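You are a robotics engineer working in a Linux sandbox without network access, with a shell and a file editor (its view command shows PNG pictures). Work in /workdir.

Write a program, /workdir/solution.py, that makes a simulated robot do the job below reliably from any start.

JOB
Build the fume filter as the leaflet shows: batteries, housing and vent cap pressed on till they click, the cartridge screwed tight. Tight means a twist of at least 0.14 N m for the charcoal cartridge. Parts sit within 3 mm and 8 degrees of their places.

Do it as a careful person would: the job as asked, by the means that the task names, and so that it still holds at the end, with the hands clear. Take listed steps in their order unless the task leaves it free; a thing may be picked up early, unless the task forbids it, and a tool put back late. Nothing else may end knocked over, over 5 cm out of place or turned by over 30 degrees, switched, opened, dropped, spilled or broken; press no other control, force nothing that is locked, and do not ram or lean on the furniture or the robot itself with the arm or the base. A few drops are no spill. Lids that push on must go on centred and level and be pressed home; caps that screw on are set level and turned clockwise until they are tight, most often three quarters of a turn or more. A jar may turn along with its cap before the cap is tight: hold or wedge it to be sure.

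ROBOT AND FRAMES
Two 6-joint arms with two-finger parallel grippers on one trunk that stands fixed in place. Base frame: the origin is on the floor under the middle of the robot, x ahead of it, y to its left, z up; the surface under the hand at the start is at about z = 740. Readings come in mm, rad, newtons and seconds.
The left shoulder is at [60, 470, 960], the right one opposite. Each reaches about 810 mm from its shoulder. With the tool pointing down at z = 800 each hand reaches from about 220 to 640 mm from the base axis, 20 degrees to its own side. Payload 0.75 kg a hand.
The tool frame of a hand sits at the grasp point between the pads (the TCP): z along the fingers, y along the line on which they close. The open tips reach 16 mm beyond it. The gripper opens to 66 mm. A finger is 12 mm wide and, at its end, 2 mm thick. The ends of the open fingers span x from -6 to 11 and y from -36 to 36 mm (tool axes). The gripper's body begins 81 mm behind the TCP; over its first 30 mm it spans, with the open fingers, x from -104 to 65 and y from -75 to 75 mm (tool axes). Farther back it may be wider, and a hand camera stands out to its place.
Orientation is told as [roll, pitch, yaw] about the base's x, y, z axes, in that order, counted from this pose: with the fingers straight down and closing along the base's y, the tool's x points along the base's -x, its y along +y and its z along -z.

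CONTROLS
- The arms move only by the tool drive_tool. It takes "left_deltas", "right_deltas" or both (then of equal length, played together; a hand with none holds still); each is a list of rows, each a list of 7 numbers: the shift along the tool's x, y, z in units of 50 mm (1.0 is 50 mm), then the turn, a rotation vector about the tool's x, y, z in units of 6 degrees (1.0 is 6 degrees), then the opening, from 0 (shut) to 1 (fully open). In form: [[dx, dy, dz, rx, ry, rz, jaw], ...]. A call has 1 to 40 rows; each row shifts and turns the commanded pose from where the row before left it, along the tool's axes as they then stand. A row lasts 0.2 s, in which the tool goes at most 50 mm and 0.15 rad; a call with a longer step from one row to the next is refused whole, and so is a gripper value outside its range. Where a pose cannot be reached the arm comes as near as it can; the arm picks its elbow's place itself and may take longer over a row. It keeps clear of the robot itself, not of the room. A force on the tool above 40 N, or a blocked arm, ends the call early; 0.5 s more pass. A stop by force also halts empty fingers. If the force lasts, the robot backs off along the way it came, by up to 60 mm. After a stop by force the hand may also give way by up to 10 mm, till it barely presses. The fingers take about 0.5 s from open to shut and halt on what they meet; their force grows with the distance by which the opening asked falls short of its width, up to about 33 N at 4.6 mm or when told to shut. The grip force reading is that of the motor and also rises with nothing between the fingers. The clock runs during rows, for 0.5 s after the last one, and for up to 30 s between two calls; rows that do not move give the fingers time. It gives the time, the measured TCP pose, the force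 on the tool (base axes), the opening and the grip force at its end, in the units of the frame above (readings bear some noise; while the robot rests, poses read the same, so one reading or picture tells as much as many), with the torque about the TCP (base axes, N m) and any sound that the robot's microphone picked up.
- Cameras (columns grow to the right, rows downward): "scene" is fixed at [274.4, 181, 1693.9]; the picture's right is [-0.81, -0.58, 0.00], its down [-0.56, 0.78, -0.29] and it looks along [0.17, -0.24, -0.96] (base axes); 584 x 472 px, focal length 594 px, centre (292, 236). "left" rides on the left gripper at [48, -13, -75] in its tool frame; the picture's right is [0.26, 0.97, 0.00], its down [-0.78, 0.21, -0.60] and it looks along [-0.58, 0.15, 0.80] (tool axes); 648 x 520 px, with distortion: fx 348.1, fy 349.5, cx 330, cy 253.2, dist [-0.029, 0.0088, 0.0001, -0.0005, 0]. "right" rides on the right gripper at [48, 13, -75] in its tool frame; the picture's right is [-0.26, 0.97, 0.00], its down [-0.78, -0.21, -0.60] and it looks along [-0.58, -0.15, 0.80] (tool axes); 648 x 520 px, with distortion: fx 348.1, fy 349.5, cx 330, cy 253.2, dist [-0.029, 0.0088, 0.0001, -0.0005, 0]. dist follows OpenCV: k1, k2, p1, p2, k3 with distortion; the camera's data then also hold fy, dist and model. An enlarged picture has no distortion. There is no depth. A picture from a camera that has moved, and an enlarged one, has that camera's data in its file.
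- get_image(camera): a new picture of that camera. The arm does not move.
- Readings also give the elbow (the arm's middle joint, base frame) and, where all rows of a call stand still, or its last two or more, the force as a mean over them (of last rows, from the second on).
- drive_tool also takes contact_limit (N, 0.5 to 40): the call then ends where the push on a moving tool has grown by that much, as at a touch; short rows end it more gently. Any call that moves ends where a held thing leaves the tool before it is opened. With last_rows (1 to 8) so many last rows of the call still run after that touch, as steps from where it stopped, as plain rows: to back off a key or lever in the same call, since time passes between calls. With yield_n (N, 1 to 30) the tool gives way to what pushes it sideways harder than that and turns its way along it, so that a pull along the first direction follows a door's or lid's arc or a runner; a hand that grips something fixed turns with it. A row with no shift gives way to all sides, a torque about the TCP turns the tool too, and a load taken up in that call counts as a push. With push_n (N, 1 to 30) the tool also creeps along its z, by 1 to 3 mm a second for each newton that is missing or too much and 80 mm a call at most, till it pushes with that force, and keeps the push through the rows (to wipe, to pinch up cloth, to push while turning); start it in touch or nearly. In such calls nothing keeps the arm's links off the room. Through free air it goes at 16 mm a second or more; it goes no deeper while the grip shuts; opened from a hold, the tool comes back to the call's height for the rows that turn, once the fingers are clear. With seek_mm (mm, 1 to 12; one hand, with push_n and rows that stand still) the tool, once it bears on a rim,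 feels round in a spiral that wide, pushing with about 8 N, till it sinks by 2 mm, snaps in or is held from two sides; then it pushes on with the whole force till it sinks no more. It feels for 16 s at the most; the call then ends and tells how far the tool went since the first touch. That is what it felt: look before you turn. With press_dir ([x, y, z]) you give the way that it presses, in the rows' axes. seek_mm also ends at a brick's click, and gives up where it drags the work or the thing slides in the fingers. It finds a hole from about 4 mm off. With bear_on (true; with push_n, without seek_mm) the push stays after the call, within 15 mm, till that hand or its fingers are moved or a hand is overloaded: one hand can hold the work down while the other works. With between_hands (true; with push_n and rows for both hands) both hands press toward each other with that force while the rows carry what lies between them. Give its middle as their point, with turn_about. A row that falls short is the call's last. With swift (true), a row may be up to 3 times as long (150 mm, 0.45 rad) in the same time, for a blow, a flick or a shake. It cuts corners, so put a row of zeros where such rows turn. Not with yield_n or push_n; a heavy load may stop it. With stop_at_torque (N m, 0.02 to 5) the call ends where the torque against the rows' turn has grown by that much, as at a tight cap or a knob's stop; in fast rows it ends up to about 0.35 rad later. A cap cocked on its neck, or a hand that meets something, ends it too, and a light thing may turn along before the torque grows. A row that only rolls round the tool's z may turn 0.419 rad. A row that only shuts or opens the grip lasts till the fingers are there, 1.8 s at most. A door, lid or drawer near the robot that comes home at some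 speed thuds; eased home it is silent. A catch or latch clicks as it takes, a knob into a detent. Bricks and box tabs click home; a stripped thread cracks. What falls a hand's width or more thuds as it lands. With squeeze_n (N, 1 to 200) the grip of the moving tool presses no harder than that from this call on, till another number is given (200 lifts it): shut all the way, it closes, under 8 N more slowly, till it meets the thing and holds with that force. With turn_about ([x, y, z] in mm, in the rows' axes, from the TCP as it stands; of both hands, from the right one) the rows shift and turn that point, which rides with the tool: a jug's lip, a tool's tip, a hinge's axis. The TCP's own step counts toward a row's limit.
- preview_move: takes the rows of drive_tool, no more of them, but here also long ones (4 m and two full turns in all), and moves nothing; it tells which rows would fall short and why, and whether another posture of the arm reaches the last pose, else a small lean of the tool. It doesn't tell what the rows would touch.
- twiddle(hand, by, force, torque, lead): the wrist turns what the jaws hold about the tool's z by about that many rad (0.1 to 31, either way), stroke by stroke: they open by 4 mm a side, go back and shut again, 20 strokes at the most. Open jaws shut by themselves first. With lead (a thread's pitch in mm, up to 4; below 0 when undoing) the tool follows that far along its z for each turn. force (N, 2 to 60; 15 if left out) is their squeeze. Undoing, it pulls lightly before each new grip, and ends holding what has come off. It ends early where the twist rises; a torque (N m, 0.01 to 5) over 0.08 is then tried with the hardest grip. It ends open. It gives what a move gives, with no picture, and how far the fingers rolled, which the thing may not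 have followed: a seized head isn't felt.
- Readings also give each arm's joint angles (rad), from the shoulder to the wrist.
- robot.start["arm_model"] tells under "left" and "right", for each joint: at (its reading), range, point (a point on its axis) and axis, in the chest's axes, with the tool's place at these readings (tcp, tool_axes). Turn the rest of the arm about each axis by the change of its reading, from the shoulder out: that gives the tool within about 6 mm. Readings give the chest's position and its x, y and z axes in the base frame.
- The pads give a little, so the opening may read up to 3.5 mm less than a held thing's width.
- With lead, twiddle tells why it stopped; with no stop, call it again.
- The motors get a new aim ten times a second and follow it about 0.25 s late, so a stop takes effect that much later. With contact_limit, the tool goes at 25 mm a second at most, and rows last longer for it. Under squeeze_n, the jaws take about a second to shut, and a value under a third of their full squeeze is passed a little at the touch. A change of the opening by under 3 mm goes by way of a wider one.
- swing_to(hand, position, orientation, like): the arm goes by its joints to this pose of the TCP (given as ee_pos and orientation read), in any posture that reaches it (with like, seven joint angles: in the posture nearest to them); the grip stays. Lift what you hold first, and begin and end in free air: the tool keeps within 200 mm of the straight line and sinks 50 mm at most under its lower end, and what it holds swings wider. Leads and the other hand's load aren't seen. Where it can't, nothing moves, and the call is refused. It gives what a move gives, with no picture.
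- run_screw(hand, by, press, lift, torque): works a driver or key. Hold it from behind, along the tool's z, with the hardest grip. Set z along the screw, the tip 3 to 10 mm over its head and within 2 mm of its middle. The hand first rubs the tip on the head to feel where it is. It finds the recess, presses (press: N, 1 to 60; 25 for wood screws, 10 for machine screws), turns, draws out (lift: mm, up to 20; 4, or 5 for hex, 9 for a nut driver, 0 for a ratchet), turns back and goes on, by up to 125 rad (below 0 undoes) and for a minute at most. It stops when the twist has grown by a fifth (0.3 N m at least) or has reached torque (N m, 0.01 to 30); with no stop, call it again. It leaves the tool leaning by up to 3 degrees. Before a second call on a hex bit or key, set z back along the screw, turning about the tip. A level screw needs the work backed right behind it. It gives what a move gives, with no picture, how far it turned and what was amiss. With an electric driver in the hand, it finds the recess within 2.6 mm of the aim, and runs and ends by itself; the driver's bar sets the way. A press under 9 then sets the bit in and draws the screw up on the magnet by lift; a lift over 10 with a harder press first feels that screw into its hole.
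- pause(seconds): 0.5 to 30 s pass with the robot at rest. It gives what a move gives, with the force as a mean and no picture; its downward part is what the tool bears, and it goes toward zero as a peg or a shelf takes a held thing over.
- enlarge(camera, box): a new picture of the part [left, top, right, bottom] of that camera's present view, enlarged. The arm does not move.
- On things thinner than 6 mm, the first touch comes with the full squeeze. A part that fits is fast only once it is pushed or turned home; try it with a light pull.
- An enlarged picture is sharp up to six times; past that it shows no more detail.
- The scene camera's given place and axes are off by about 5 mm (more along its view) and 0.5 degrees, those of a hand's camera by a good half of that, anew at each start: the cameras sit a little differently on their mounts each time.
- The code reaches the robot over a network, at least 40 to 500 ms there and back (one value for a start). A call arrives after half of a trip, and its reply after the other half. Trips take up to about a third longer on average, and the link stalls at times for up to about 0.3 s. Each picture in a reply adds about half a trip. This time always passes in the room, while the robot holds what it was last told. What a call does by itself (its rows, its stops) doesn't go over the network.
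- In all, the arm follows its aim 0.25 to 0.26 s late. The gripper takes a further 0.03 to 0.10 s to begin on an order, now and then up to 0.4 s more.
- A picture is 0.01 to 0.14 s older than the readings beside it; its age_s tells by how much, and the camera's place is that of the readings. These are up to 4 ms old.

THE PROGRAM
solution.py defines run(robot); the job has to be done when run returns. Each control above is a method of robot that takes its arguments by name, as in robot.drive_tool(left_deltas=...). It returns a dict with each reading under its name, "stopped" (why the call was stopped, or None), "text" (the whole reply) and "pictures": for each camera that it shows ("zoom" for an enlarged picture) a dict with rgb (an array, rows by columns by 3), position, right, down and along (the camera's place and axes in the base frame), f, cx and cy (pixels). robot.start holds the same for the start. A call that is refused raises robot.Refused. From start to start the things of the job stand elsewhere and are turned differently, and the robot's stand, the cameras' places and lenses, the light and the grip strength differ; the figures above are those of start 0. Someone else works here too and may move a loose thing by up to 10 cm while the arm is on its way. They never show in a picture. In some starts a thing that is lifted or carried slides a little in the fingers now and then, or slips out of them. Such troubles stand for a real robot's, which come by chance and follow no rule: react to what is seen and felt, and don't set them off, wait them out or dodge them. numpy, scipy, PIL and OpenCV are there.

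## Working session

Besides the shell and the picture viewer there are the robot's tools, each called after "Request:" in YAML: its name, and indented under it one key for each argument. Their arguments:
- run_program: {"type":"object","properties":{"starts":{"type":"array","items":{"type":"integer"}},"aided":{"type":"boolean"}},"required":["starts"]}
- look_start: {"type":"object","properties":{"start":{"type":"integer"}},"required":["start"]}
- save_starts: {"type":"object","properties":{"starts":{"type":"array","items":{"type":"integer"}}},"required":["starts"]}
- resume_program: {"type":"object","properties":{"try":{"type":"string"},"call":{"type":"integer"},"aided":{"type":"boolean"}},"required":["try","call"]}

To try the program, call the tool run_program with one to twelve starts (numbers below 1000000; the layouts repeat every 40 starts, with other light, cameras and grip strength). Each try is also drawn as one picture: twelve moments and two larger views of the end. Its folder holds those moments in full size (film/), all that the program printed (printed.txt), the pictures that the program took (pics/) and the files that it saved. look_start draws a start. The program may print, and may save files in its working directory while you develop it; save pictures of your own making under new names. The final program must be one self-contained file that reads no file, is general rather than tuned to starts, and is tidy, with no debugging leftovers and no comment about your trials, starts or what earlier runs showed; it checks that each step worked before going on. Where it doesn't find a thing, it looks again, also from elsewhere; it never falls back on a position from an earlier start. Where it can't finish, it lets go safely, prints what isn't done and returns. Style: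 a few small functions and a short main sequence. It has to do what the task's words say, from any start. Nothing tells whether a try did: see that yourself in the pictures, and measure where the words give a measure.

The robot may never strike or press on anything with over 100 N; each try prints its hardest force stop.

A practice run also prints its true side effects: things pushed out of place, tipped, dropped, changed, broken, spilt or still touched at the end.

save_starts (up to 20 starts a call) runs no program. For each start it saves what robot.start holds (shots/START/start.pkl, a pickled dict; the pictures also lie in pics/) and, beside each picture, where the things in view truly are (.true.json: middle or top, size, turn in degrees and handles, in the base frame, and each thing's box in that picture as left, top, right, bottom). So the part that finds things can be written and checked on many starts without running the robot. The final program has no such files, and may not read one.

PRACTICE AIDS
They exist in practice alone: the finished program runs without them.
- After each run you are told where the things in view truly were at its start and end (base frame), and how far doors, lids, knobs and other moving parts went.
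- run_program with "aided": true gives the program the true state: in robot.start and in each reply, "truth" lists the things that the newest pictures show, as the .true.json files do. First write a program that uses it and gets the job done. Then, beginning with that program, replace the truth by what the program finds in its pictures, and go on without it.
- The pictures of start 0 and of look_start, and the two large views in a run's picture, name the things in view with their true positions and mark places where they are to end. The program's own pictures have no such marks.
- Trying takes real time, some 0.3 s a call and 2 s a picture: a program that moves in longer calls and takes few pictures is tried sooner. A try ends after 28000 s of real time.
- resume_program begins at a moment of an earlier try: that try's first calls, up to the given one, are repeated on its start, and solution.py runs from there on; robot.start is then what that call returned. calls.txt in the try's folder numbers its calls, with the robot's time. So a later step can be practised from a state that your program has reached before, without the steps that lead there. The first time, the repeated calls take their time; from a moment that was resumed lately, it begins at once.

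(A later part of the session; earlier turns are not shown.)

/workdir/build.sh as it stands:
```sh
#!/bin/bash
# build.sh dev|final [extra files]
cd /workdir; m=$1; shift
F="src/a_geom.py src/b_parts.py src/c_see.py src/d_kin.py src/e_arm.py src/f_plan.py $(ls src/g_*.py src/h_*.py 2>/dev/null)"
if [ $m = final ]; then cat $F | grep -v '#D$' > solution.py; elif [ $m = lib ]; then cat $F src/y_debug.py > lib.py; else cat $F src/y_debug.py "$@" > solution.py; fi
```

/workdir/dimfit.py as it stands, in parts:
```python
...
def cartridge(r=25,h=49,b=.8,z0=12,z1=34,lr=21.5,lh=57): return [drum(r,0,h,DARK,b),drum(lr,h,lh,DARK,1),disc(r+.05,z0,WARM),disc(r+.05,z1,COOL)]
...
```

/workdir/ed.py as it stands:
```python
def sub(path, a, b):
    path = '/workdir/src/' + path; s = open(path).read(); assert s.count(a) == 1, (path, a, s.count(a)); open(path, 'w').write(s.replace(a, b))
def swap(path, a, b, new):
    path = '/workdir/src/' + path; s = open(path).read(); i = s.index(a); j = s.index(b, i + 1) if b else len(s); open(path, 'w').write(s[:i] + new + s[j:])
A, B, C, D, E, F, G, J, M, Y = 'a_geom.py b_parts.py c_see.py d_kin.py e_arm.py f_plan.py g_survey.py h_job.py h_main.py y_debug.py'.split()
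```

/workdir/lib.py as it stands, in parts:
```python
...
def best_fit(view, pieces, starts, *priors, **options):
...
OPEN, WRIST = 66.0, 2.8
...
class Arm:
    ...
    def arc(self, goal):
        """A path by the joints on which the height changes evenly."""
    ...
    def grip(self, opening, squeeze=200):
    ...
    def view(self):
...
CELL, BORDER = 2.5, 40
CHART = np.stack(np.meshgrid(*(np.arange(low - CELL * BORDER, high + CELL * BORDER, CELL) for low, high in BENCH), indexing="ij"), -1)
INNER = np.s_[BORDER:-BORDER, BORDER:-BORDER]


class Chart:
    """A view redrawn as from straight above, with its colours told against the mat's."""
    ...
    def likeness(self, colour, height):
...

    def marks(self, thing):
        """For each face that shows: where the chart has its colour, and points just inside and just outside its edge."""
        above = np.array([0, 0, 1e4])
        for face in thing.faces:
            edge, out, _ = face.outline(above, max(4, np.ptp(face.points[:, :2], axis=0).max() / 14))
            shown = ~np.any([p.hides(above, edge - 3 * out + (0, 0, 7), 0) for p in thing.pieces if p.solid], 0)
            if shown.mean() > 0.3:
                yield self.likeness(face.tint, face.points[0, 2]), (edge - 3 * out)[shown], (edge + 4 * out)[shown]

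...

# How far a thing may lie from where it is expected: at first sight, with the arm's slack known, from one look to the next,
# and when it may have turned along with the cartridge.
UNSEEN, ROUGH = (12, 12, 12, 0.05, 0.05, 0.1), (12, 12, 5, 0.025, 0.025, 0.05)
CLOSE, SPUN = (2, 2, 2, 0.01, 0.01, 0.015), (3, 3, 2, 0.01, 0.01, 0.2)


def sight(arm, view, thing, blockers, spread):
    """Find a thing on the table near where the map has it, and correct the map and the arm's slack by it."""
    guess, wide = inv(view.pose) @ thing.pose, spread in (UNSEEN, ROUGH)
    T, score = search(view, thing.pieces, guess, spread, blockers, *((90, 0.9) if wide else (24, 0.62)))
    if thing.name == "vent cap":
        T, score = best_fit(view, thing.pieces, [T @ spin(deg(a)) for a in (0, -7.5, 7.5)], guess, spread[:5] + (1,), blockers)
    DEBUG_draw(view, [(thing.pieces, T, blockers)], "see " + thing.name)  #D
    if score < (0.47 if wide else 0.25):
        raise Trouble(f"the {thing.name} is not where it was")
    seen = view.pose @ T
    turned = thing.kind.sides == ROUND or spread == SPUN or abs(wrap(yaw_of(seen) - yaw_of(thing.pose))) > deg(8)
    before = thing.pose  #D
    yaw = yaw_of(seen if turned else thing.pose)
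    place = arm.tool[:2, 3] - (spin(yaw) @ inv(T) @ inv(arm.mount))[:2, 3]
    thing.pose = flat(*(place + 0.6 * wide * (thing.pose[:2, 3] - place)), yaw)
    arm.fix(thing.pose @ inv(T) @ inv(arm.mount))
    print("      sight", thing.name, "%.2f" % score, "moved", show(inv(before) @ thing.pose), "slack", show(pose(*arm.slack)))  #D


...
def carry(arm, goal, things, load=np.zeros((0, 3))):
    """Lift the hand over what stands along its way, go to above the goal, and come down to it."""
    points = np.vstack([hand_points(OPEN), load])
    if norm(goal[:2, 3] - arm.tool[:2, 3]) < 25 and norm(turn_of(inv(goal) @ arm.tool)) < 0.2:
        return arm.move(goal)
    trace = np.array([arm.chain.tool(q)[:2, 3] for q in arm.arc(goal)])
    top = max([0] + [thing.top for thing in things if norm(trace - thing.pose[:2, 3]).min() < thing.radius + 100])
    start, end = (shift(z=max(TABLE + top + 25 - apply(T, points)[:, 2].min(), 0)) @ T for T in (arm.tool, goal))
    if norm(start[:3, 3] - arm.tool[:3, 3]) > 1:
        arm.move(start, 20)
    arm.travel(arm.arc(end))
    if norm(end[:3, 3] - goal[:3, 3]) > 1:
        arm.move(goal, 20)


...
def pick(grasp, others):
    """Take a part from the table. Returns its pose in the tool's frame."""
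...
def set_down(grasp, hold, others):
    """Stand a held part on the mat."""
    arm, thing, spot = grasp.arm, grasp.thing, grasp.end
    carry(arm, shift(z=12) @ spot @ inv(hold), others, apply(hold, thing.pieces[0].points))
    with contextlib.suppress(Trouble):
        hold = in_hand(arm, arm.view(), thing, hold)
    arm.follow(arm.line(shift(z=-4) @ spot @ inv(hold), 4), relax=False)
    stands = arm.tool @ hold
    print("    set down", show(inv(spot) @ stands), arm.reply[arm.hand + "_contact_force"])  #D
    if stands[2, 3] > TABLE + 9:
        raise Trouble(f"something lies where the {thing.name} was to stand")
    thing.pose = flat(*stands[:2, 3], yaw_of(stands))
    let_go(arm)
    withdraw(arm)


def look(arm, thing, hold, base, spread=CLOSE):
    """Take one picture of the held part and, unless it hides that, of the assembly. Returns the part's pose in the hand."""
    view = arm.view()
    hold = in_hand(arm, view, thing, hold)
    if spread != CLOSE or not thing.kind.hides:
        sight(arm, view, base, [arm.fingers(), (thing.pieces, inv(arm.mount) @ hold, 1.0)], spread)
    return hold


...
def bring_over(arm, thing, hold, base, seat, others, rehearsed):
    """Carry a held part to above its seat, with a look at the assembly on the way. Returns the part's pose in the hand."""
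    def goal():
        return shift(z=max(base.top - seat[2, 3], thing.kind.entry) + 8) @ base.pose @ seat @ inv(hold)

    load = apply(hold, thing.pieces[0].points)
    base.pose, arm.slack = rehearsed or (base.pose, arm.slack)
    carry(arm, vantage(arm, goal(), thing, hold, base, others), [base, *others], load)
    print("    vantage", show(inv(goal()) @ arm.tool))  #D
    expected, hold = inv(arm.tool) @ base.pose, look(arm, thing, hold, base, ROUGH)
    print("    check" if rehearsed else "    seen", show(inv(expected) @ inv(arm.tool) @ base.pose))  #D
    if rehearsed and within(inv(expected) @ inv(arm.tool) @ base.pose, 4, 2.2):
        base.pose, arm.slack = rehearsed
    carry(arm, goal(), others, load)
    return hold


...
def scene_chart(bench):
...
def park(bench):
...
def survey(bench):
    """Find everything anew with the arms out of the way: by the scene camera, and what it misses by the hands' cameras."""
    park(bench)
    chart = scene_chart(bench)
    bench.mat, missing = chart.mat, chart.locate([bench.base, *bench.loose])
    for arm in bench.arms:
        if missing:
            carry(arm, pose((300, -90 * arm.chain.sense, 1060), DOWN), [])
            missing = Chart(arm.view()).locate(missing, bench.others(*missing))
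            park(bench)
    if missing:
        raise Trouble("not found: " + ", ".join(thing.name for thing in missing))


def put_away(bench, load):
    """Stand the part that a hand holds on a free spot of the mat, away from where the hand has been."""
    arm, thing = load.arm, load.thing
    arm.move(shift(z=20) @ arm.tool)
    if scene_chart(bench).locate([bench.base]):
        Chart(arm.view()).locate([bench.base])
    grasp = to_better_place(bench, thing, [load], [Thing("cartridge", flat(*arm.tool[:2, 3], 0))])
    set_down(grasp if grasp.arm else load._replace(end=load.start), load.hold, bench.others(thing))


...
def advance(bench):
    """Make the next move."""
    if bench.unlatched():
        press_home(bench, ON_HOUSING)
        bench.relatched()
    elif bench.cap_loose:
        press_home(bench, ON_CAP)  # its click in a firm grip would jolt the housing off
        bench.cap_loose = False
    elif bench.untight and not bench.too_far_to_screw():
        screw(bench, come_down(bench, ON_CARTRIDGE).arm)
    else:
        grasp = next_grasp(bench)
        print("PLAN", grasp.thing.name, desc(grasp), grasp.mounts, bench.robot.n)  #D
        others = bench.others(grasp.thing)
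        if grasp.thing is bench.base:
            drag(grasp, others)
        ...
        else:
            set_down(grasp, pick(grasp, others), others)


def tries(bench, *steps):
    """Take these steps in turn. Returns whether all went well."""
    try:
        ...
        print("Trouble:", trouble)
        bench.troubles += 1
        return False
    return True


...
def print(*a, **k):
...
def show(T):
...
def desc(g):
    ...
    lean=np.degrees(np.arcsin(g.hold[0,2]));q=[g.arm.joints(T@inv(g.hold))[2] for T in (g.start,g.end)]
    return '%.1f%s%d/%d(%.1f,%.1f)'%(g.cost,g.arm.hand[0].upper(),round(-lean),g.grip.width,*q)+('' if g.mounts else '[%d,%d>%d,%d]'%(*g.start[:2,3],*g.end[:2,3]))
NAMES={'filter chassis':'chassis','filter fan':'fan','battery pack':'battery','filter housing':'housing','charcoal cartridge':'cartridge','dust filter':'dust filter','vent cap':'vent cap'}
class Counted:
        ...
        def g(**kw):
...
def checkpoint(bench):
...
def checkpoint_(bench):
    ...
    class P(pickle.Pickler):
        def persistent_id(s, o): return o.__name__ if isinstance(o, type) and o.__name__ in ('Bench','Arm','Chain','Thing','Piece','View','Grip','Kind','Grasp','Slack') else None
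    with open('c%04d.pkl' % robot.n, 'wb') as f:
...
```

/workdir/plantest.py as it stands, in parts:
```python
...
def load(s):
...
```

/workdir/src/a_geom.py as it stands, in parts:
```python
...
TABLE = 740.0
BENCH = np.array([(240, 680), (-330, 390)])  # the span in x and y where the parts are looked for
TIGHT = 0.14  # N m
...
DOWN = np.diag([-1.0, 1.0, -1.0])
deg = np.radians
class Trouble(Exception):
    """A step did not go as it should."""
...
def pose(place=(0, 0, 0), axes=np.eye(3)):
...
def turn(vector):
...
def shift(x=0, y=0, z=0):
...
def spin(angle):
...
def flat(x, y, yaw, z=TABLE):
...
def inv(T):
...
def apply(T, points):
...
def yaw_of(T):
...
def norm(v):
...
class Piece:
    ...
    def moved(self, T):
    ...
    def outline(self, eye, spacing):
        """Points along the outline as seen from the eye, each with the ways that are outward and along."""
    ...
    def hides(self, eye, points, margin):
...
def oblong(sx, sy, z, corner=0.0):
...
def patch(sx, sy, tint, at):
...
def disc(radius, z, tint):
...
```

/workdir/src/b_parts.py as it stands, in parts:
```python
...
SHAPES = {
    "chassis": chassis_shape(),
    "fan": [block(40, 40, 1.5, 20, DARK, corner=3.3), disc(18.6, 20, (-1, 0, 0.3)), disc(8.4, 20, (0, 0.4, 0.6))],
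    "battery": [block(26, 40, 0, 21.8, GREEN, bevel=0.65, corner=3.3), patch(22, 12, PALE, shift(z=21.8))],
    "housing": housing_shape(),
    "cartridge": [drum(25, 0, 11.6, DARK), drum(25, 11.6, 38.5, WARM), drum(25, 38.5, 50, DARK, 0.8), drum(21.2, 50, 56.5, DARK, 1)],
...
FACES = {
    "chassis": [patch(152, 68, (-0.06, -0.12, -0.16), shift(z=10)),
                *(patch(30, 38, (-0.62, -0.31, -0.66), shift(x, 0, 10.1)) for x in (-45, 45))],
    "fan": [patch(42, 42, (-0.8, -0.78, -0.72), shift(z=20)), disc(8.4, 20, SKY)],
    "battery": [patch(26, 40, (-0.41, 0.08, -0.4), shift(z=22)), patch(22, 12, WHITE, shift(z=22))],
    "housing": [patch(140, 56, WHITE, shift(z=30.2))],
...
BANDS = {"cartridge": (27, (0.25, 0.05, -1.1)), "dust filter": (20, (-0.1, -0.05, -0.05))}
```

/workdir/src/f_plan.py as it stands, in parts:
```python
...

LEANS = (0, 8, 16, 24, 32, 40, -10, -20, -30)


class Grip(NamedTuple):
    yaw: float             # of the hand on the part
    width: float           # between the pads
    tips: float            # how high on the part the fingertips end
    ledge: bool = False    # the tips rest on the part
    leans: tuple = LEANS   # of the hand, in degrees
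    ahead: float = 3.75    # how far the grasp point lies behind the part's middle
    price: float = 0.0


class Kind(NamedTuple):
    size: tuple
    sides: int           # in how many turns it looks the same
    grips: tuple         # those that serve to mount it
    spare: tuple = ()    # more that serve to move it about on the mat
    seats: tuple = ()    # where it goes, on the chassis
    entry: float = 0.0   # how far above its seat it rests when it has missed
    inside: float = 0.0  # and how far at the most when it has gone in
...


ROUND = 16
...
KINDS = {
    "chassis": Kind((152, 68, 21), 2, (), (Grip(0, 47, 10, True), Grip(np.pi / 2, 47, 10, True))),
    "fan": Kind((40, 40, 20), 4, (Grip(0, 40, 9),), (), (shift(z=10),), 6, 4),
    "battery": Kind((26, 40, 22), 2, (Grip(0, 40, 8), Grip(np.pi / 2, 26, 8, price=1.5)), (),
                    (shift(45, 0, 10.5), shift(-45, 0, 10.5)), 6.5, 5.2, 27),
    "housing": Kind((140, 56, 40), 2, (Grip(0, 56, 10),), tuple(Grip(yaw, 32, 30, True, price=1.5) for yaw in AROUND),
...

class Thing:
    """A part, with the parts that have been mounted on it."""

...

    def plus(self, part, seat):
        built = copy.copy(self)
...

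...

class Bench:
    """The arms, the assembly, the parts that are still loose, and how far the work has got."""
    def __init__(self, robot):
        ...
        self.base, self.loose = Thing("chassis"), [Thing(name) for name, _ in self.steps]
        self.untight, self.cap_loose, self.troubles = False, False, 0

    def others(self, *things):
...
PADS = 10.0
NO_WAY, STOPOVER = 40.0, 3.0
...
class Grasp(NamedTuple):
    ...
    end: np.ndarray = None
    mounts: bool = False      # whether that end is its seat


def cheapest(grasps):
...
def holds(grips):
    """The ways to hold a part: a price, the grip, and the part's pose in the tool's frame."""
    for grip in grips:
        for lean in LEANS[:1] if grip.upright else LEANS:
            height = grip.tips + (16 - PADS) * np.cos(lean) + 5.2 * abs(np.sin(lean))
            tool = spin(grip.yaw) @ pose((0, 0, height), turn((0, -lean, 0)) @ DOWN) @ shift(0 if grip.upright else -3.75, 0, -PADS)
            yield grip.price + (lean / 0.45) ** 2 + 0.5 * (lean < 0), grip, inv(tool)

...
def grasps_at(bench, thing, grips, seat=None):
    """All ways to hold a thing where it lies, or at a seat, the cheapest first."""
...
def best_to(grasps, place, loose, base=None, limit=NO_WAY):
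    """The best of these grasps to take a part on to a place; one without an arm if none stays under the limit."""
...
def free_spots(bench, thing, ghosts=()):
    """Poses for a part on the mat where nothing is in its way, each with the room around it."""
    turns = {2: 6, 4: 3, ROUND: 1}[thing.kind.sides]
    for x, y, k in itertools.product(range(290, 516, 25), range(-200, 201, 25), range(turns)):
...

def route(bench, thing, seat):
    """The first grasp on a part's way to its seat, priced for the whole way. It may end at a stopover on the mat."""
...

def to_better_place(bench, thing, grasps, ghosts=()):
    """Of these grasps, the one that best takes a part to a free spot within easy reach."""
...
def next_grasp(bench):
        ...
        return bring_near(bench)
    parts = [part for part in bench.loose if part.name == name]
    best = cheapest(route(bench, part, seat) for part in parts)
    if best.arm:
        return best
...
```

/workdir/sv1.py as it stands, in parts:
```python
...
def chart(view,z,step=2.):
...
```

```bash
cd /workdir; python - <<'E'
from ed import *
swap(F, "LEANS = (0, 8", "def oblongXX", None) if False else None
swap(F, "LEANS = (0, 8", "class Kind", '''class Grip(NamedTuple):
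    yaw: float             # of the hand on the part
    width: float           # between the pads
    tips: float            # how high on the part the fingertips end
    ledge: bool = False    # the tips rest on the part
    upright: bool = False  # the hand stands right on the part's axis
    price: float = 0.0
    ahead: float = 0.0     # how far along the part's x the pads lie
    leans: tuple = (0, 8, 16, 24, 32, 40, -10, -20, -30)


class Posture(NamedTuple):
    quarters: int = 0  # how many quarter turns a part has tipped over; on its side, its top lies toward x
    yaw: float = 0.0   # its turn about its own axis before that


''')
sub(F, "for lean in LEANS[:1] if grip.upright else LEANS:", "for lean in deg((0,) if grip.upright else grip.leans):")
sub(F, '''            tool = spin(grip.yaw) @ pose((0, 0, height), turn((0, -lean, 0)) @ DOWN) @ shift(0 if grip.upright else -3.75, 0, -PADS)
''', '''            pads = flat(grip.ahead, 0, grip.yaw, height) @ pose(axes=turn((0, -lean, 0)) @ DOWN)
            tool = pads @ shift(0 if grip.upright else -3.75, 0, -PADS)
''')
swap(F, "class Thing:", "    def plus(", '''UPRIGHT, ON_SIDE, ON_END, UPSIDE_DOWN = Posture(), Posture(1), Posture(1, np.pi / 2), Posture(2)
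FALLS = {"fan": (ON_SIDE, UPSIDE_DOWN), "battery": (ON_SIDE, ON_END, UPSIDE_DOWN), "cartridge": (ON_SIDE,),
         "dust filter": (ON_SIDE,), "vent cap": (ON_SIDE, UPSIDE_DOWN)}


class Thing:
    """A part, with the parts that have been mounted on it. Its frame has z up and its origin under its middle, however it lies."""

    def __init__(self, name, at=None, posture=UPRIGHT):
        self.name, self.pose = name, at
        self.lay(posture)

    def lay(self, posture):
        """Take on the shape, the looks and the grips of a posture."""
        self.posture, self.rest = posture, np.eye(4)
        self.kind, self.pieces, self.faces = KINDS[self.name], SHAPES[self.name], FACES[self.name]
        self.grips = self.kind.grips + self.kind.spare
        if posture != UPRIGHT:
            self.tip_over()
        self.top, self.radius = self.kind.size[2], max(norm(piece.points[:, :2]).max() for piece in self.pieces)
        corners = np.array(oblong(*self.kind.size[:2], 5, self.radius * (self.kind.sides == ROUND)))
        self.rim = np.vstack([*np.linspace(corners, np.roll(corners, 1, 0), 10), corners * (0.5, 0, 1)])
        self.hull = np.vstack([corners * (1, 1, 0), corners * (1, 1, self.top / 5)])

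    def tip_over(self):
        """The grips of a fallen part's kind are those with which the hand can turn it a quarter back."""
        axes = turn((0, self.posture.quarters * np.pi / 2, 0)) @ turn((0, 0, self.posture.yaw))
        x, y, z = np.rint(np.abs(axes) @ self.kind.size)
        curved, sides = self.kind.sides == ROUND, self.kind.sides if self.posture == UPSIDE_DOWN else 1
        length, colour = BANDS.get(self.name, (x, self.faces[0].tint))
        self.rest = pose((0, 0, z / 2), axes) @ shift(z=-self.kind.size[2] / 2)
        self.pieces = [piece.moved(self.rest) for piece in self.pieces if piece.solid]
        self.faces = [disc(x / 2, z, colour) if sides == ROUND else patch(length, y, colour, shift(z=0.7 * z if curved else z))]
        self.grips = [Grip(yaw, y, max(z / 2 - 9, 8)) for yaw in (0, np.pi)]
        turners = [Grip(yaw, y, max(z / 2 - 8, 7), ahead=max(15 - x / 2, 0), leans=(lean,)) for yaw, lean in ((0, -40), (np.pi, 50))]
        self.kind = Kind((x, y, z), sides, tuple(turners))

    def turned_back(self):
        """The posture that a fallen part has after a quarter turn back, and the pose of its new frame in the present one."""
        posture = ON_SIDE if self.posture == UPSIDE_DOWN else UPRIGHT
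        return posture, self.rest @ inv(Thing(self.name, None, posture).rest)

''')
sub(F, "        self.untight, self.cap_loose, self.troubles = False, False, 0\n", "        self.untight, self.cap_loose, self.troubles, self.fallen = False, False, 0, set()\n")
sub(F, "    mounts: bool = False      # whether that end is its seat\n", "    mounts: bool = False      # whether that end is its seat\n    rights: bool = False      # whether it is turned a quarter toward upright on the way\n")
sub(F, "turns = {2: 6, 4: 3, ROUND: 1}[thing.kind.sides]", "turns = {1: 8, 2: 6, 4: 3, ROUND: 1}[thing.kind.sides]")
swap(F, "def route(", "def to_better_place", '''def by_stopover(bench, thing, onward, best):
    """A grasp that takes a part to a spot from which one of the onward grasps can take it, if that is cheaper than `best`."""
    outs, others = grasps_at(bench, thing, thing.grips)[:8], bench.others(thing)
    for room, spot in free_spots(bench, thing):
        rest = STOPOVER + (45 - room) / 30 + best_to(onward, spot, others, limit=best.cost - STOPOVER).cost
        first = best_to(outs, spot, others, limit=2 * (best.cost - rest))
        best = first._replace(cost=rest + first.cost / 2) if first.arm else best
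    return best


def route(bench, thing, seat):
    """The first grasp on a part's way to its seat, priced for the whole way. It may end at a stopover on the mat."""
    base, grips = bench.base, thing.kind.grips
    best = best_to(grasps_at(bench, thing, grips), base.pose @ seat, bench.others(thing, base), base)
    return by_stopover(bench, thing, grasps_at(bench, thing, grips, seat)[:6], best) if best.cost > STOPOVER else best


def set_right(bench, thing):
    """A grasp that turns a fallen part a quarter back or, failing that, lays it where that can be done."""
    (posture, step), grips = thing.turned_back(), thing.kind.grips
    turned = Thing(thing.name, None, posture)
    best = to_better_place(bench, turned, [grasp._replace(thing=turned, hold=grasp.hold @ step) for grasp in grasps_at(bench, thing, grips)])
    if best.arm:
        return best._replace(cost=min(best.cost, NO_WAY), thing=thing, hold=best.hold @ inv(step), rights=True)
    turners = [Grasp(0, thing, arm, grip, hold) for (_, grip, hold), arm in itertools.product(holds(grips), bench.arms)]
    return by_stopover(bench, thing, turners, Grasp(NO_WAY))


''')
sub(F, '''    parts = [part for part in bench.loose if part.name == name]
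    best = cheapest(route(bench, part, seat) for part in parts)
''', '''    parts = sorted((part for part in bench.loose if part.name == name), key=lambda part: -part.posture.quarters)
    best = cheapest(route(bench, part, seat) for part in parts) if parts[0].posture == UPRIGHT else set_right(bench, parts[0])
''')
# survey
sub(A, "BENCH = np.array([(240, 680)", "BENCH = np.array([(210, 680)")
swap(G, "    def marks(", None, '''    def marks(self, thing, lift):
        """For each face that shows: where the chart has its colour, and points just inside and just outside its edge."""
        above = np.array([0, 0, 1e4])
        for face in thing.faces:
            edge, out, _ = face.outline(above, max(4, np.ptp(face.points[:, :2], axis=0).max() / 14))
            shown = ~np.any([p.hides(above, edge - 3 * out + (0, 0, 7), 0) for p in thing.pieces if p.solid], 0)
            if shown.mean() > 0.3:
                yield self.likeness(face.tint, face.points[0, 2] + lift), (edge - 3 * out)[shown], (edge + 4 * out)[shown]

    def by_colour(self, thing, lift):
        """The likeliest poses of a thing at some height over the table, each with a score."""
        marks, places = list(self.marks(thing, lift)), CHART[INNER]
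        period = 2 * np.pi / (1 if thing.name == "chassis" else max(thing.kind.sides, 2))
        yaws = [0.0] if thing.kind.sides == ROUND else np.arange(0, period, 4 / thing.radius)
        scores = np.zeros((len(yaws), *places.shape[:2]), np.float32)
        for (score, yaw), (likeness, *rings) in itertools.product(zip(scores, yaws), marks):
            for points, sign in zip(rings, (1, -1)):
                cells = np.rint(apply(spin(yaw), points)[:, :2] / CELL).astype(int) + BORDER
                score += sum(likeness[i:i + len(score), j:j + score.shape[1]] for i, j in cells) * (sign / len(cells) / len(marks))
        best = scores.max(0) - np.minimum(norm(places - places.clip(*self.mat)) / 400, 0.2)
        for _ in range(4):
            i, j = np.unravel_index(best.argmax(), best.shape)
            yield best[i, j], flat(*places[i, j], yaws[scores[:, i, j].argmax()], TABLE + lift)
            best[norm(places - places[i, j]) < 25] = -1

    def finds(self, thing, lift):
        """Those poses, moved onto the picture's edges and scored by them too."""
        nudges = (0, -30, 30) if thing.name == "fan" else (0, -7.5, 7.5) if thing.name == "vent cap" else (0,)
        for (score, at), end in itertools.product(self.by_colour(thing, lift), (0, np.pi) if thing.kind.sides == 1 else (0,)):
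            if score > 0.2:
                guess = inv(self.view.pose) @ at @ spin(end)
                starts = [guess @ spin(deg(a)) for a in nudges]
                T, edges = best_fit(self.view, thing.pieces, starts, guess, [4, 4, 0.5, 0.01, 0.01, 0.5], reaches=(4, 3, 2, 2))
                yield score + edges, flat(*(self.view.pose @ T)[:2, 3], yaw_of(self.view.pose @ T), TABLE + lift)

    def ways(self, thing, fallen):
        """Scored poses and postures of a thing. One that may have fallen can lie tipped over, or on the assembly."""
        ways = [(UPRIGHT, 0, 0.0)]
        if fallen and thing.name in FALLS:
            ways += [(posture, 0, 0.35) for posture in FALLS[thing.name]] + [(UPRIGHT, lift, 0.1) for lift in PERCHES]
        for posture, lift, doubt in ways:
            for score, at in self.finds(thing if posture == thing.posture else Thing(thing.name, None, posture), lift):
                known = posture == thing.posture != UPRIGHT
                yield score - doubt + (0.05 * np.cos(yaw_of(inv(thing.pose) @ at)) if known else 0), at, posture, thing

    def locate(self, things, known=(), fallen=()):
        """Give their poses to those of the things that show apart from the known ones. Returns the rest."""
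        missing, known = list(things), list(known)
        finds = [find for thing in things for find in self.ways(thing, thing.name in fallen)]
        for score, at, posture, thing in sorted(finds, key=lambda find: (find[3].name != "chassis", -find[0])):
            gap = min([25] + [other.gap(apply(at, [(0, 0, 5)])) for other in known])
            if score > 0.85 and thing in missing and (0 < gap < 12 if at[2, 3] > TABLE else gap > 8):
                print("      found", thing.name, tuple(posture), "%.2f" % score, show(at), "" if thing.pose is None else "%.0f" % norm(at[:2, 3] - thing.pose[:2, 3]))  #D
                if posture != thing.posture:
                    thing.lay(posture)
                thing.pose = at
                missing.remove(thing)
                known.append(thing)
        return missing
''')
sub(G, "INNER = np.s_[BORDER:-BORDER, BORDER:-BORDER]\n", "INNER = np.s_[BORDER:-BORDER, BORDER:-BORDER]\nPERCHES = (14, 44, 96)  # the heights at which a part may come to lie on the assembly\n")
# sight
sub(J, '''    guess, wide = inv(view.pose) @ thing.pose, spread in (UNSEEN, ROUGH)
''', '''    guess, wide, perched = inv(view.pose) @ thing.pose, spread in (UNSEEN, ROUGH), thing.pose[2, 3] > TABLE + 1
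    spread = PERCHED if perched and wide else spread
''')
sub(J, '''# How far a thing may lie from where it is expected: at first sight, with the arm's slack known, from one look to the next,
# and when it may have turned along with the cartridge.
UNSEEN, ROUGH = (12, 12, 12, 0.05, 0.05, 0.1), (12, 12, 5, 0.025, 0.025, 0.05)
CLOSE, SPUN = (2, 2, 2, 0.01, 0.01, 0.015), (3, 3, 2, 0.01, 0.01, 0.2)
''', '''# How far a thing may lie from where it is expected, in mm and rad.
UNSEEN = (12, 12, 12, 0.05, 0.05, 0.1)   # at first sight
PERCHED = (12, 12, 15, 0.2, 0.2, 0.2)    # at first sight, on the assembly
ROUGH = (12, 12, 5, 0.025, 0.025, 0.05)  # with the arm's slack known
CLOSE = (2, 2, 2, 0.01, 0.01, 0.015)     # from one look to the next
SPUN = (3, 3, 2, 0.01, 0.01, 0.2)        # when it may have turned along with the cartridge
''')
sub(J, '''    if thing.name == "vent cap":
        T, score''', '''    if thing.name == "vent cap" and thing.posture == UPRIGHT:
        T, score''')
sub(J, '''    seen = view.pose @ T
''', '''    seen = view.pose @ T
    if perched:
        print("      perched", thing.name, "%.2f" % score, show(seen))  #D
        thing.pose = seen
        return
''')
swap(J, "    trace = np.array([arm.chain.tool(q)", "    if norm(start[:3, 3]", '''    way = [arm.chain.tool(q) for q in arm.arc(goal)]
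    trace, hang = np.array([T[:2, 3] for T in way]), max(T[2, 3] - apply(T, points)[:, 2].min() for T in [*way, arm.tool, goal])
    top = max([TABLE] + [thing.pose[2, 3] + thing.top for thing in things if norm(trace - thing.pose[:2, 3]).min() < thing.radius + 100])
    start, end = (shift(z=max(top + 25 + hang - T[2, 3], 0)) @ T for T in (arm.tool, goal))
''')
sub(J, "others, apply(hold, thing.pieces[0].points))", "others, apply(hold, thing.hull))")
sub(J, "load = apply(hold, thing.pieces[0].points)", "load = apply(hold, thing.hull)")
sub(J, "def look(arm,", '''def relocate(grasp, others):
    """Take a part to another spot on the mat, turning it a quarter toward upright if that is the plan."""
    hold = pick(grasp, others)
    if grasp.rights:
        posture, step = grasp.thing.turned_back()
        grasp.thing.lay(posture)
        hold, grasp.arm.load = hold @ step, grasp.arm.load._replace(hold=hold @ step)
    set_down(grasp, hold, others)


def look(arm,''')
sub(M, "set_down(grasp, pick(grasp, others), others)", "relocate(grasp, others)")
swap(M, "    bench.mat, missing = chart.mat", "def put_away", '''    bench.mat, missing = chart.mat, chart.locate([bench.base, *bench.loose], (), bench.fallen)
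    for arm in bench.arms:
        if missing:
            arm.jaw = OPEN
            carry(arm, pose((300, -90 * arm.chain.sense, 1060), DOWN), [])
            missing = Chart(arm.view()).locate(missing, bench.others(*missing), bench.fallen)
            park(bench)
    bench.fallen |= {thing.name for thing in missing}
    if missing:
        raise Trouble("not found: " + ", ".join(thing.name for thing in missing))


''')
sub(M, "        bench.troubles += 1\n", "        bench.troubles += 1\n        bench.fallen |= {arm.load.thing.name for arm in bench.arms if arm.load}\n")
sub(Y, "'Grasp','Slack')", "'Grasp','Slack','Posture')")
sub(Y, "('' if g.mounts else", "' RIGHTS' * g.rights + ('' if g.mounts else")
E
./build.sh lib; python -c "import lib"; cat plantest.py; cat sv3.py
```

```text
import sys,json,pickle,time,io,contextlib
from lib import *
class R: pass
def load(s):
    r=R();r.start=pickle.load(open(f'shots/{s}/start.pkl','rb'));T={}
    for c in ('scene','left','right'):
        for t in json.load(open(f'shots/{s}/pics/000_{c}.true.json'))['things']:
            if t['name'] in NAMES: T[(t['name'],tuple(t['centre']))]=Thing(NAMES[t['name']],flat(*t['centre'][:2],deg(t['yaw'])))
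    with contextlib.redirect_stdout(io.StringIO()): b=Bench(r)
    things=list(T.values());b.base=[t for t in things if t.name=='chassis'][0];b.loose=[t for t in things if t is not b.base]
    b.mat=Chart(b.scene).mat
    return b
def sim(s):
    b=load(s);o=[];t0=time.time();tm=0
    if len(b.loose)<7: o.append('MISSING')
    for k in range(20):
        if not b.steps: break
        try: t1=time.time();g=next_grasp(b);tm=max(tm,time.time()-t1)
        except Exception as e: o.append('FAIL '+repr(e));break
        t=g.thing;o.append(t.name[:3]+' '+desc(g))
        if g.mounts: b.base=b.base.plus(t,b.steps.pop(0)[1]);b.loose.remove(t)
        elif t is b.base: t.pose=shift(*(g.end-g.start)[:2,3])@t.pose
        else: t.pose=g.end
    return '%d %s %.1fs max %.1f'%(s,' '.join(o),time.time()-t0,tm)
if __name__=='__main__':
    from multiprocessing import Pool
    for l in Pool(2).imap(sim,[int(a) for a in sys.argv[1:]] or range(20)): print(l,flush=True)
from sv2 import *
for n,v,T in data():
    t0=time.time();c=Chart(v);print(n,c.mat.ravel(),end=' ')
    th=things(T)
    for name in KINDS:
        R=list(c.fitted(Thing(name)));s=''
        true=[t for t in th if t.name==name]
        ok=[min(norm(t.pose[:2,3]-at[:2,3]) for t in true)<20 for _,_,at in R]
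        good=[r for r,o in zip(R,ok) if o];bad=[r for r,o in zip(R,ok) if not o and min(norm(t.pose[:2,3]-r[2][:2,3]) for t in th)>30]
        print(name[:4],*['%.2f/%.2f(%.0f)'%(r[0],r[1],np.degrees(min(abs(wrap(yaw_of(r[2])-yaw_of(t.pose),2*np.pi/t.kind.sides)) for t in true))*(KINDS[name].sides<16)) for r in good[:len(true)]],'|',*['%.2f/%.2f'%r[:2] for r in bad[:1]],end='  ')
    print('%.1fs'%(time.time()-t0))
```

```bash
cd /workdir; cat > pt4.py <<'E'
from plantest import *
def sim2(s):
    rng = np.random.default_rng(s); out = []
    for name in FALLS:
        b = load(s); part = [t for t in b.loose if t.name == name][0]
        part.lay(FALLS[name][rng.integers(len(FALLS[name]))]); part.pose = part.pose @ spin(rng.uniform(0, 7))
        if rng.random() < 0.25: part.pose = flat(rng.uniform(222, 260), rng.uniform(-200, 250), rng.uniform(0, 7))
        o = ['%s%d' % (name[:3], part.posture.quarters)]; t0 = time.time()
        for k in range(6):
            if part.posture == UPRIGHT: break
            g = set_right(b, part); o.append(desc(g))
            if not g.arm: o.append('at %s' % show(part.pose)); break
            if g.rights: part.lay(part.turned_back()[0])
            part.pose = g.end
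        out.append(' '.join(o) + ' %.0fs' % (time.time() - t0))
    return '%d ' % s + '\n   '.join(out)
if __name__=='__main__':
    from multiprocessing import Pool
    for l in Pool(2).imap(sim2,[int(a) for a in sys.argv[1:]] or range(8)): print(l,flush=True)
E
OMP_NUM_THREADS=1 timeout 570 python pt4.py 2>&1 | sed 's/([0-9.,]*)//g; s/RIGHTS/!/g' | cut -c1-170; head -30 sv2.py
```

```text
0 fan2 7.0L50/40(1.7,-1.0) ![222,165>290,-25] 8.6R50/40(2.0,-1.0) ![290,-25>290,50] 0s
   bat1 3.1R0/26[353,-168>290,-200] 7.2R50/26(2.0,-1.0) ![290,-200>365,-25] 1s
   car1 10.1R-40/50(0.8,-1.0) ![457,-100>340,-50] 0s
   dus1 7.1R-40/34(2.3,-1.0) ![254,-184>340,-25] 0s
   ven2 7.2R50/50 ![567,-230>290,-75] 10.0L50/50 ![290,-75>290,175] 0s
1 fan1 3.7R0/40[258,-59>290,-125] 8.2R-40/40 ![290,-125>365,-75] 1s
   bat1 9.6R50/26 ![439,-107>290,-75] 0s
   car1 3.3L0/50[250,42>290,0] 7.4L-40/50 ![290,0>290,100] 0s
   dus1 7.0L24/34[594,148>290,-75] 7.7R-40/34(2.1,-1.0) ![290,-75>365,-50] 1s
   ven1 3.4R16/50[526,-131>290,-150] 8.0R50/50(2.4,-1.0) ![290,-150>365,-50] 1s
2 fan2 4.2L-40/40(1.7,-1.0) ![342,196>290,0] 3.2L8/40[290,0>290,175] 5.2L-40/40(2.0,-1.0) ![290,175>290,0] 1s
   bat1 9.6R-40/40(2.5,-1.0) ![318,-186>390,100] 0s
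   car1 NONE at [224.1 -76.3 740.0 | -0.0 -0.0 -96.3] 0s
   dus1 3.3L8/34[238,101>290,125] 6.1L-40/34 ![290,125>315,0] 1s
   ven1 4.3R0/50[577,-229>390,-200] 11.0R-40/50(2.2,-1.0) ![390,-200>290,125] 1s
3 fan2 3.0R0/40[354,-121>290,-200] 4.7R-40/40(2.2,-1.0) ![290,-200>290,-25] 3.2R0/40[290,-25>340,-200] 5.5R-40/40 ![340,-200>290,-25] 2s
   bat1 3.4L16/40[238,15>440,200] 10.5L-40/40(1.9,-1.0) ![440,200>290,-100] 1s
   car1 3.6R8/50[236,32>290,-200] 5.6R-40/50(1.6,-1.0) ![290,-200>290,-25] 1s
   dus1 3.6L0/34[506,141>440,200] 9.5L-40/34(1.9,-1.0) ![440,200>290,-100] 1s
   ven2 7.8R-40/50(1.3,-1.0) ![592,-173>290,-25] 3.2R0/50[290,-25>290,-200] 7.3R50/50 ![290,-200>290,-50] 1s
4 fan2 10.5L50/40 ![567,38>290,125] 10.7R-40/40 ![290,125>290,-175] 0s
   bat2 4.2R32/40[508,8>390,-200] 9.6R-40/40 ![390,-200>290,-175] 3.1R0/40[290,-175>290,-200] 9.6R-40/40 ![290,-200>390,-150] 2s
   car1 10.4R50/50(1.6,-1.0) ![323,-84>290,125] 0s
   dus1 9.1L-40/34 ![294,237>290,100] 0s
   ven1 3.3R8/50[479,-130>365,-200] 9.3R-40/50 ![365,-200>415,-75] 1s
5 fan2 10.1L50/40 ![360,108>290,175] 11.6L50/40 ![290,175>290,100] 0s
   bat2 3.3L8/40[236,-16>365,200] 10.4L-40/40 ![365,200>290,125] 15.1R-40/40 ![290,125>290,-150] 1s
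   car1 9.6R-40/50(1.6,-1.0) ![320,-78>290,175] 0s
   dus1 9.1L-40/34 ![238,238>290,175] 0s
   ven2 11.5L50/50 ![535,-8>290,175] 3.1L0/50[290,175>290,200] 10.6L-40/50 ![290,200>290,0] 1s
6 fan1 8.7L50/40 ![525,80>290,125] 0s
   bat1 3.2R0/26[450,-179>415,-200] 9.4R-40/26(2.0,-1.0) ![415,-200>315,125] 1s
   car1 7.8R-40/50(2.0,-1.0) ![339,-145>290,125] 0s
   dus1 12.5L50/34 ![374,204>290,125] 0s
   ven1 9.6R-40/50(1.5,-1.0) ![443,-103>315,125] 0s
7 fan2 6.6R50/40(1.5,-1.0) ![442,-212>290,0] 6.4L-40/40 ![290,0>290,75] 0s
   bat1 10.8R50/26 ![537,-207>290,0] 0s
   car1 3.1L0/50[253,158>290,150] 4.9L-40/50 ![290,150>290,0] 0s
   dus1 3.2L8/34[463,168>290,150] 4.2L-40/34(1.9,-1.0) ![290,150>290,0] 0s
   ven2 8.2R50/50(1.4,-1.0) ![564,-123>290,0] 6.9L-40/50 ![290,0>290,100] 0s
from lib import *
import glob,json
def data():
    for f in sorted(glob.glob('runs/027_start*/out.pkl')):
        o=pickle.load(open(f,'rb'));yield f[5:16],View(o['zoom']),o['truth']
def things(T): return [Thing(NAMES[t['name']],flat(*t['centre'][:2],deg(t['yaw']))) for t in T if t['name'] in NAMES]
if __name__=='__main__':
    R={}
    spots={'chassis':{'grey':[(x,y,10) for x in(-50,-20,0,20,50) for y in(-28,28)],'pcb':[(x,y,10) for x in(-55,-35,35,55) for y in(-12,0,12)]},
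     'fan':{'frame':[(x,y,20) for x in(-16,16) for y in(-16,16)],'rim':ring(17,20),'blade':ring(12,20),'hub':ring(4,20)},
     'battery':{'green':[(x,y,22) for x in(-8,0,8) for y in(-14,14)],'label':[(x,0,22) for x in(-6,0,6)]},
     'housing':{'white':[(x,y,30) for x in(-60,-40,40,60) for y in(-20,20)]},'cartridge':{'top':ring(18,56),'mid':ring(8,50)},'dust filter':{'blue':ring(12,20)},'vent cap':{'rim':ring(22,25),'mid':ring(14,25)}}
    for n,v,T in data():
        x,y=np.meshgrid(np.arange(300,560,4.),np.arange(-130,170,4.));px=lambda P,F=np.eye(4):np.log(v.sample(v.smooth,v.project(apply(inv(v.pose)@F,P))[None])[0]+15)
        mat=np.median(px(np.c_[x.ravel(),y.ravel(),0*x.ravel()+740]),0);print(n,np.exp(mat)-15)
        for t in things(T):
            g=inv(v.pose)@t.pose;F,s=refine(v,t.pieces,slide(v,t.pieces,g,14)[0][1],g,[10,10,1,.01,.01,.02],reaches=(4,3,2,2))
            for k,P in spots[t.name].items(): R.setdefault(t.name+' '+k,[]).append(np.median(px(P,v.pose@F),0)-mat)
    np.set_printoptions(precision=2)
    for k,a in R.items(): a=np.array(a);print(k,a.mean(0),'bright sd %.2f'%a.mean(1).std(),'chroma sd',(a-a.mean(1,keepdims=True)).std(0))
```

```bash
cd /workdir; python - <<'E'
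from ed import *
sub(F, "best._replace(cost=min(best.cost, NO_WAY), thing=thing,", "best._replace(thing=thing,")
E
cat > x3.py <<'E'


def run(robot):
    robot = Counted(robot); bench = Bench(robot); survey(bench)
    odd = int(robot.start['left_ee_pos'][0]) % 2
    for part, flips in zip(list(bench.loose), ((2, 1, 2, 0, 1, 1, 2), (1, 2, 1, 0, 1, 1, 1))[ODD]):
        if not flips: continue
        pieces = part.pieces; part.lay(UPSIDE_DOWN)
        if part.name == 'cartridge': part.pieces = pieces
        for _ in range(5):
            if part.posture.quarters == 2 - flips: break
            grasp = set_right(bench, part); print('PLAN', part.name, desc(grasp), robot.n)
            if not grasp.arm: break
            if not tries(bench, lambda b: relocate(grasp, bench.others(part))):
                tries(bench, free_hands, park); break
            park(bench)
        scene_chart(bench)
    bench.fallen = set(FALLS)
    for part in bench.loose: part.lay(UPRIGHT)
    tries(bench, survey); checkpoint(bench)
ODD = 0
E
./build.sh dev x3.py
```

```text
(no output)
```

Request:
run_program:
  starts: [0,7]
  aided: true

```text
start 0: the program ran to its end; ended at 568 s after 252 calls; force stops 0; side effects: none; picture: runs/038_start0/film.png
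truly, at the start (base frame, mm): filter chassis middle [424.0, 88.0, 750.0], turned -176.0 degrees; filter fan middle [285.0, 28.0, 750.0], turned 108.0 degrees; dust filter middle [381.0, 178.0, 750.0], turned -50.0 degrees; battery pack middle [353.0, -168.0, 751.0], turned 166.0 degrees; battery pack middle [431.0, -168.0, 751.0], turned 161.0 degrees; filter housing middle [572.0, 159.0, 760.0], turned 91.0 degrees; charcoal cartridge middle [457.0, -100.0, 768.0], turned -93.0 degrees; vent cap middle [567.0, -230.0, 752.0], turned 59.0 degrees; locating cone middle [338.0, 287.0, 748.0], turned 90.0 degrees; locating cone middle [350.0, 341.0, 748.0], turned 90.0 degrees; pouring gate middle [430.0, 303.0, 749.0], turned -70.0 degrees; locating cone middle [338.0, 395.0, 748.0], turned 90.0 degrees; filter leaflet middle [749.0, -52.0, 873.0], turned -97.0 degrees; printed tram middle [438.0, 375.0, 751.0], turned -98.0 degrees
truly, at the end (base frame, mm): filter chassis middle [424.0, 88.0, 750.0], turned -176.0 degrees; filter fan middle [289.0, -1.0, 750.0], turned -89.0 degrees; dust filter middle [420.0, -78.0, 757.0], turned 179.0 degrees; battery pack middle [291.0, -153.0, 751.0], turned 88.0 degrees; battery pack middle [290.0, -75.0, 753.0], turned -89.0 degrees; filter housing middle [572.0, 159.0, 760.0], turned 91.0 degrees; charcoal cartridge middle [288.0, 74.0, 765.0], turned 180.0 degrees; vent cap middle [362.0, -27.0, 752.0], turned 68.0 degrees; locating cone middle [338.0, 395.0, 748.0], turned 90.0 degrees; locating cone middle [350.0, 341.0, 748.0], turned 90.0 degrees; locating cone middle [338.0, 287.0, 748.0], turned 90.0 degrees; printed tram middle [438.0, 375.0, 751.0], turned -98.0 degrees; pouring gate middle [430.0, 303.0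, 749.0], turned -70.0 degrees; scrap tray middle [496.0, -605.0, 753.0], turned 0.0 degrees; parting bed middle [533.0, 355.0, 751.0], turned -87.0 degrees
Trouble: not found: fan, dust filter

start 7: the program ran to its end; ended at 605 s after 272 calls; force stops 0; side effects: none; picture: runs/038_start7/film.png
truly, at the start (base frame, mm): filter chassis middle [430.0, -38.0, 750.0], turned 106.0 degrees; filter fan middle [442.0, -212.0, 750.0], turned 40.0 degrees; dust filter middle [463.0, 168.0, 750.0], turned -141.0 degrees; battery pack middle [537.0, -207.0, 751.0], turned 29.0 degrees; battery pack middle [319.0, -96.0, 751.0], turned -125.0 degrees; filter housing middle [583.0, 104.0, 760.0], turned 41.0 degrees; charcoal cartridge middle [551.0, -13.0, 768.0], turned 31.0 degrees; vent cap middle [564.0, -123.0, 752.0], turned 21.0 degrees; locating cone middle [388.0, 237.0, 748.0], turned 90.0 degrees; locating cone middle [400.0, 291.0, 748.0], turned 90.0 degrees; pouring gate middle [480.0, 253.0, 749.0], turned -70.0 degrees; locating cone middle [388.0, 345.0, 748.0], turned 90.0 degrees; printed tram middle [488.0, 325.0, 751.0], turned -98.0 degrees; parting bed middle [583.0, 305.0, 751.0], turned -87.0 degrees
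truly, at the end (base frame, mm): filter chassis middle [430.0, -38.0, 750.0], turned 106.0 degrees; filter fan middle [302.0, 99.0, 750.0], turned -178.0 degrees; dust filter middle [411.0, 96.0, 757.0], turned 1.0 degrees; battery pack middle [306.0, -3.0, 753.0], turned 92.0 degrees; battery pack middle [301.0, -82.0, 751.0], turned -90.0 degrees; filter housing middle [583.0, 104.0, 760.0], turned 41.0 degrees; charcoal cartridge middle [336.0, -180.0, 765.0], turned -179.0 degrees; vent cap middle [358.0, 154.0, 752.0], turned 109.0 degrees; locating cone middle [388.0, 345.0, 748.0], turned 90.0 degrees; locating cone middle [400.0, 291.0, 748.0], turned 90.0 degrees; locating cone middle [388.0, 237.0, 748.0], turned 90.0 degrees; printed tram middle [488.0, 325.0, 751.0], turned -98.0 degrees; pouring gate middle [480.0, 253.0, 749.0], turned -70.0 degrees; scrap tray middle [546.0, -655.0, 753.0], turned 0.0 degrees; parting bed middle [583.0, 305.0, 751.0], turned -87.0 degrees
Trouble: not found: fan, dust filter
```

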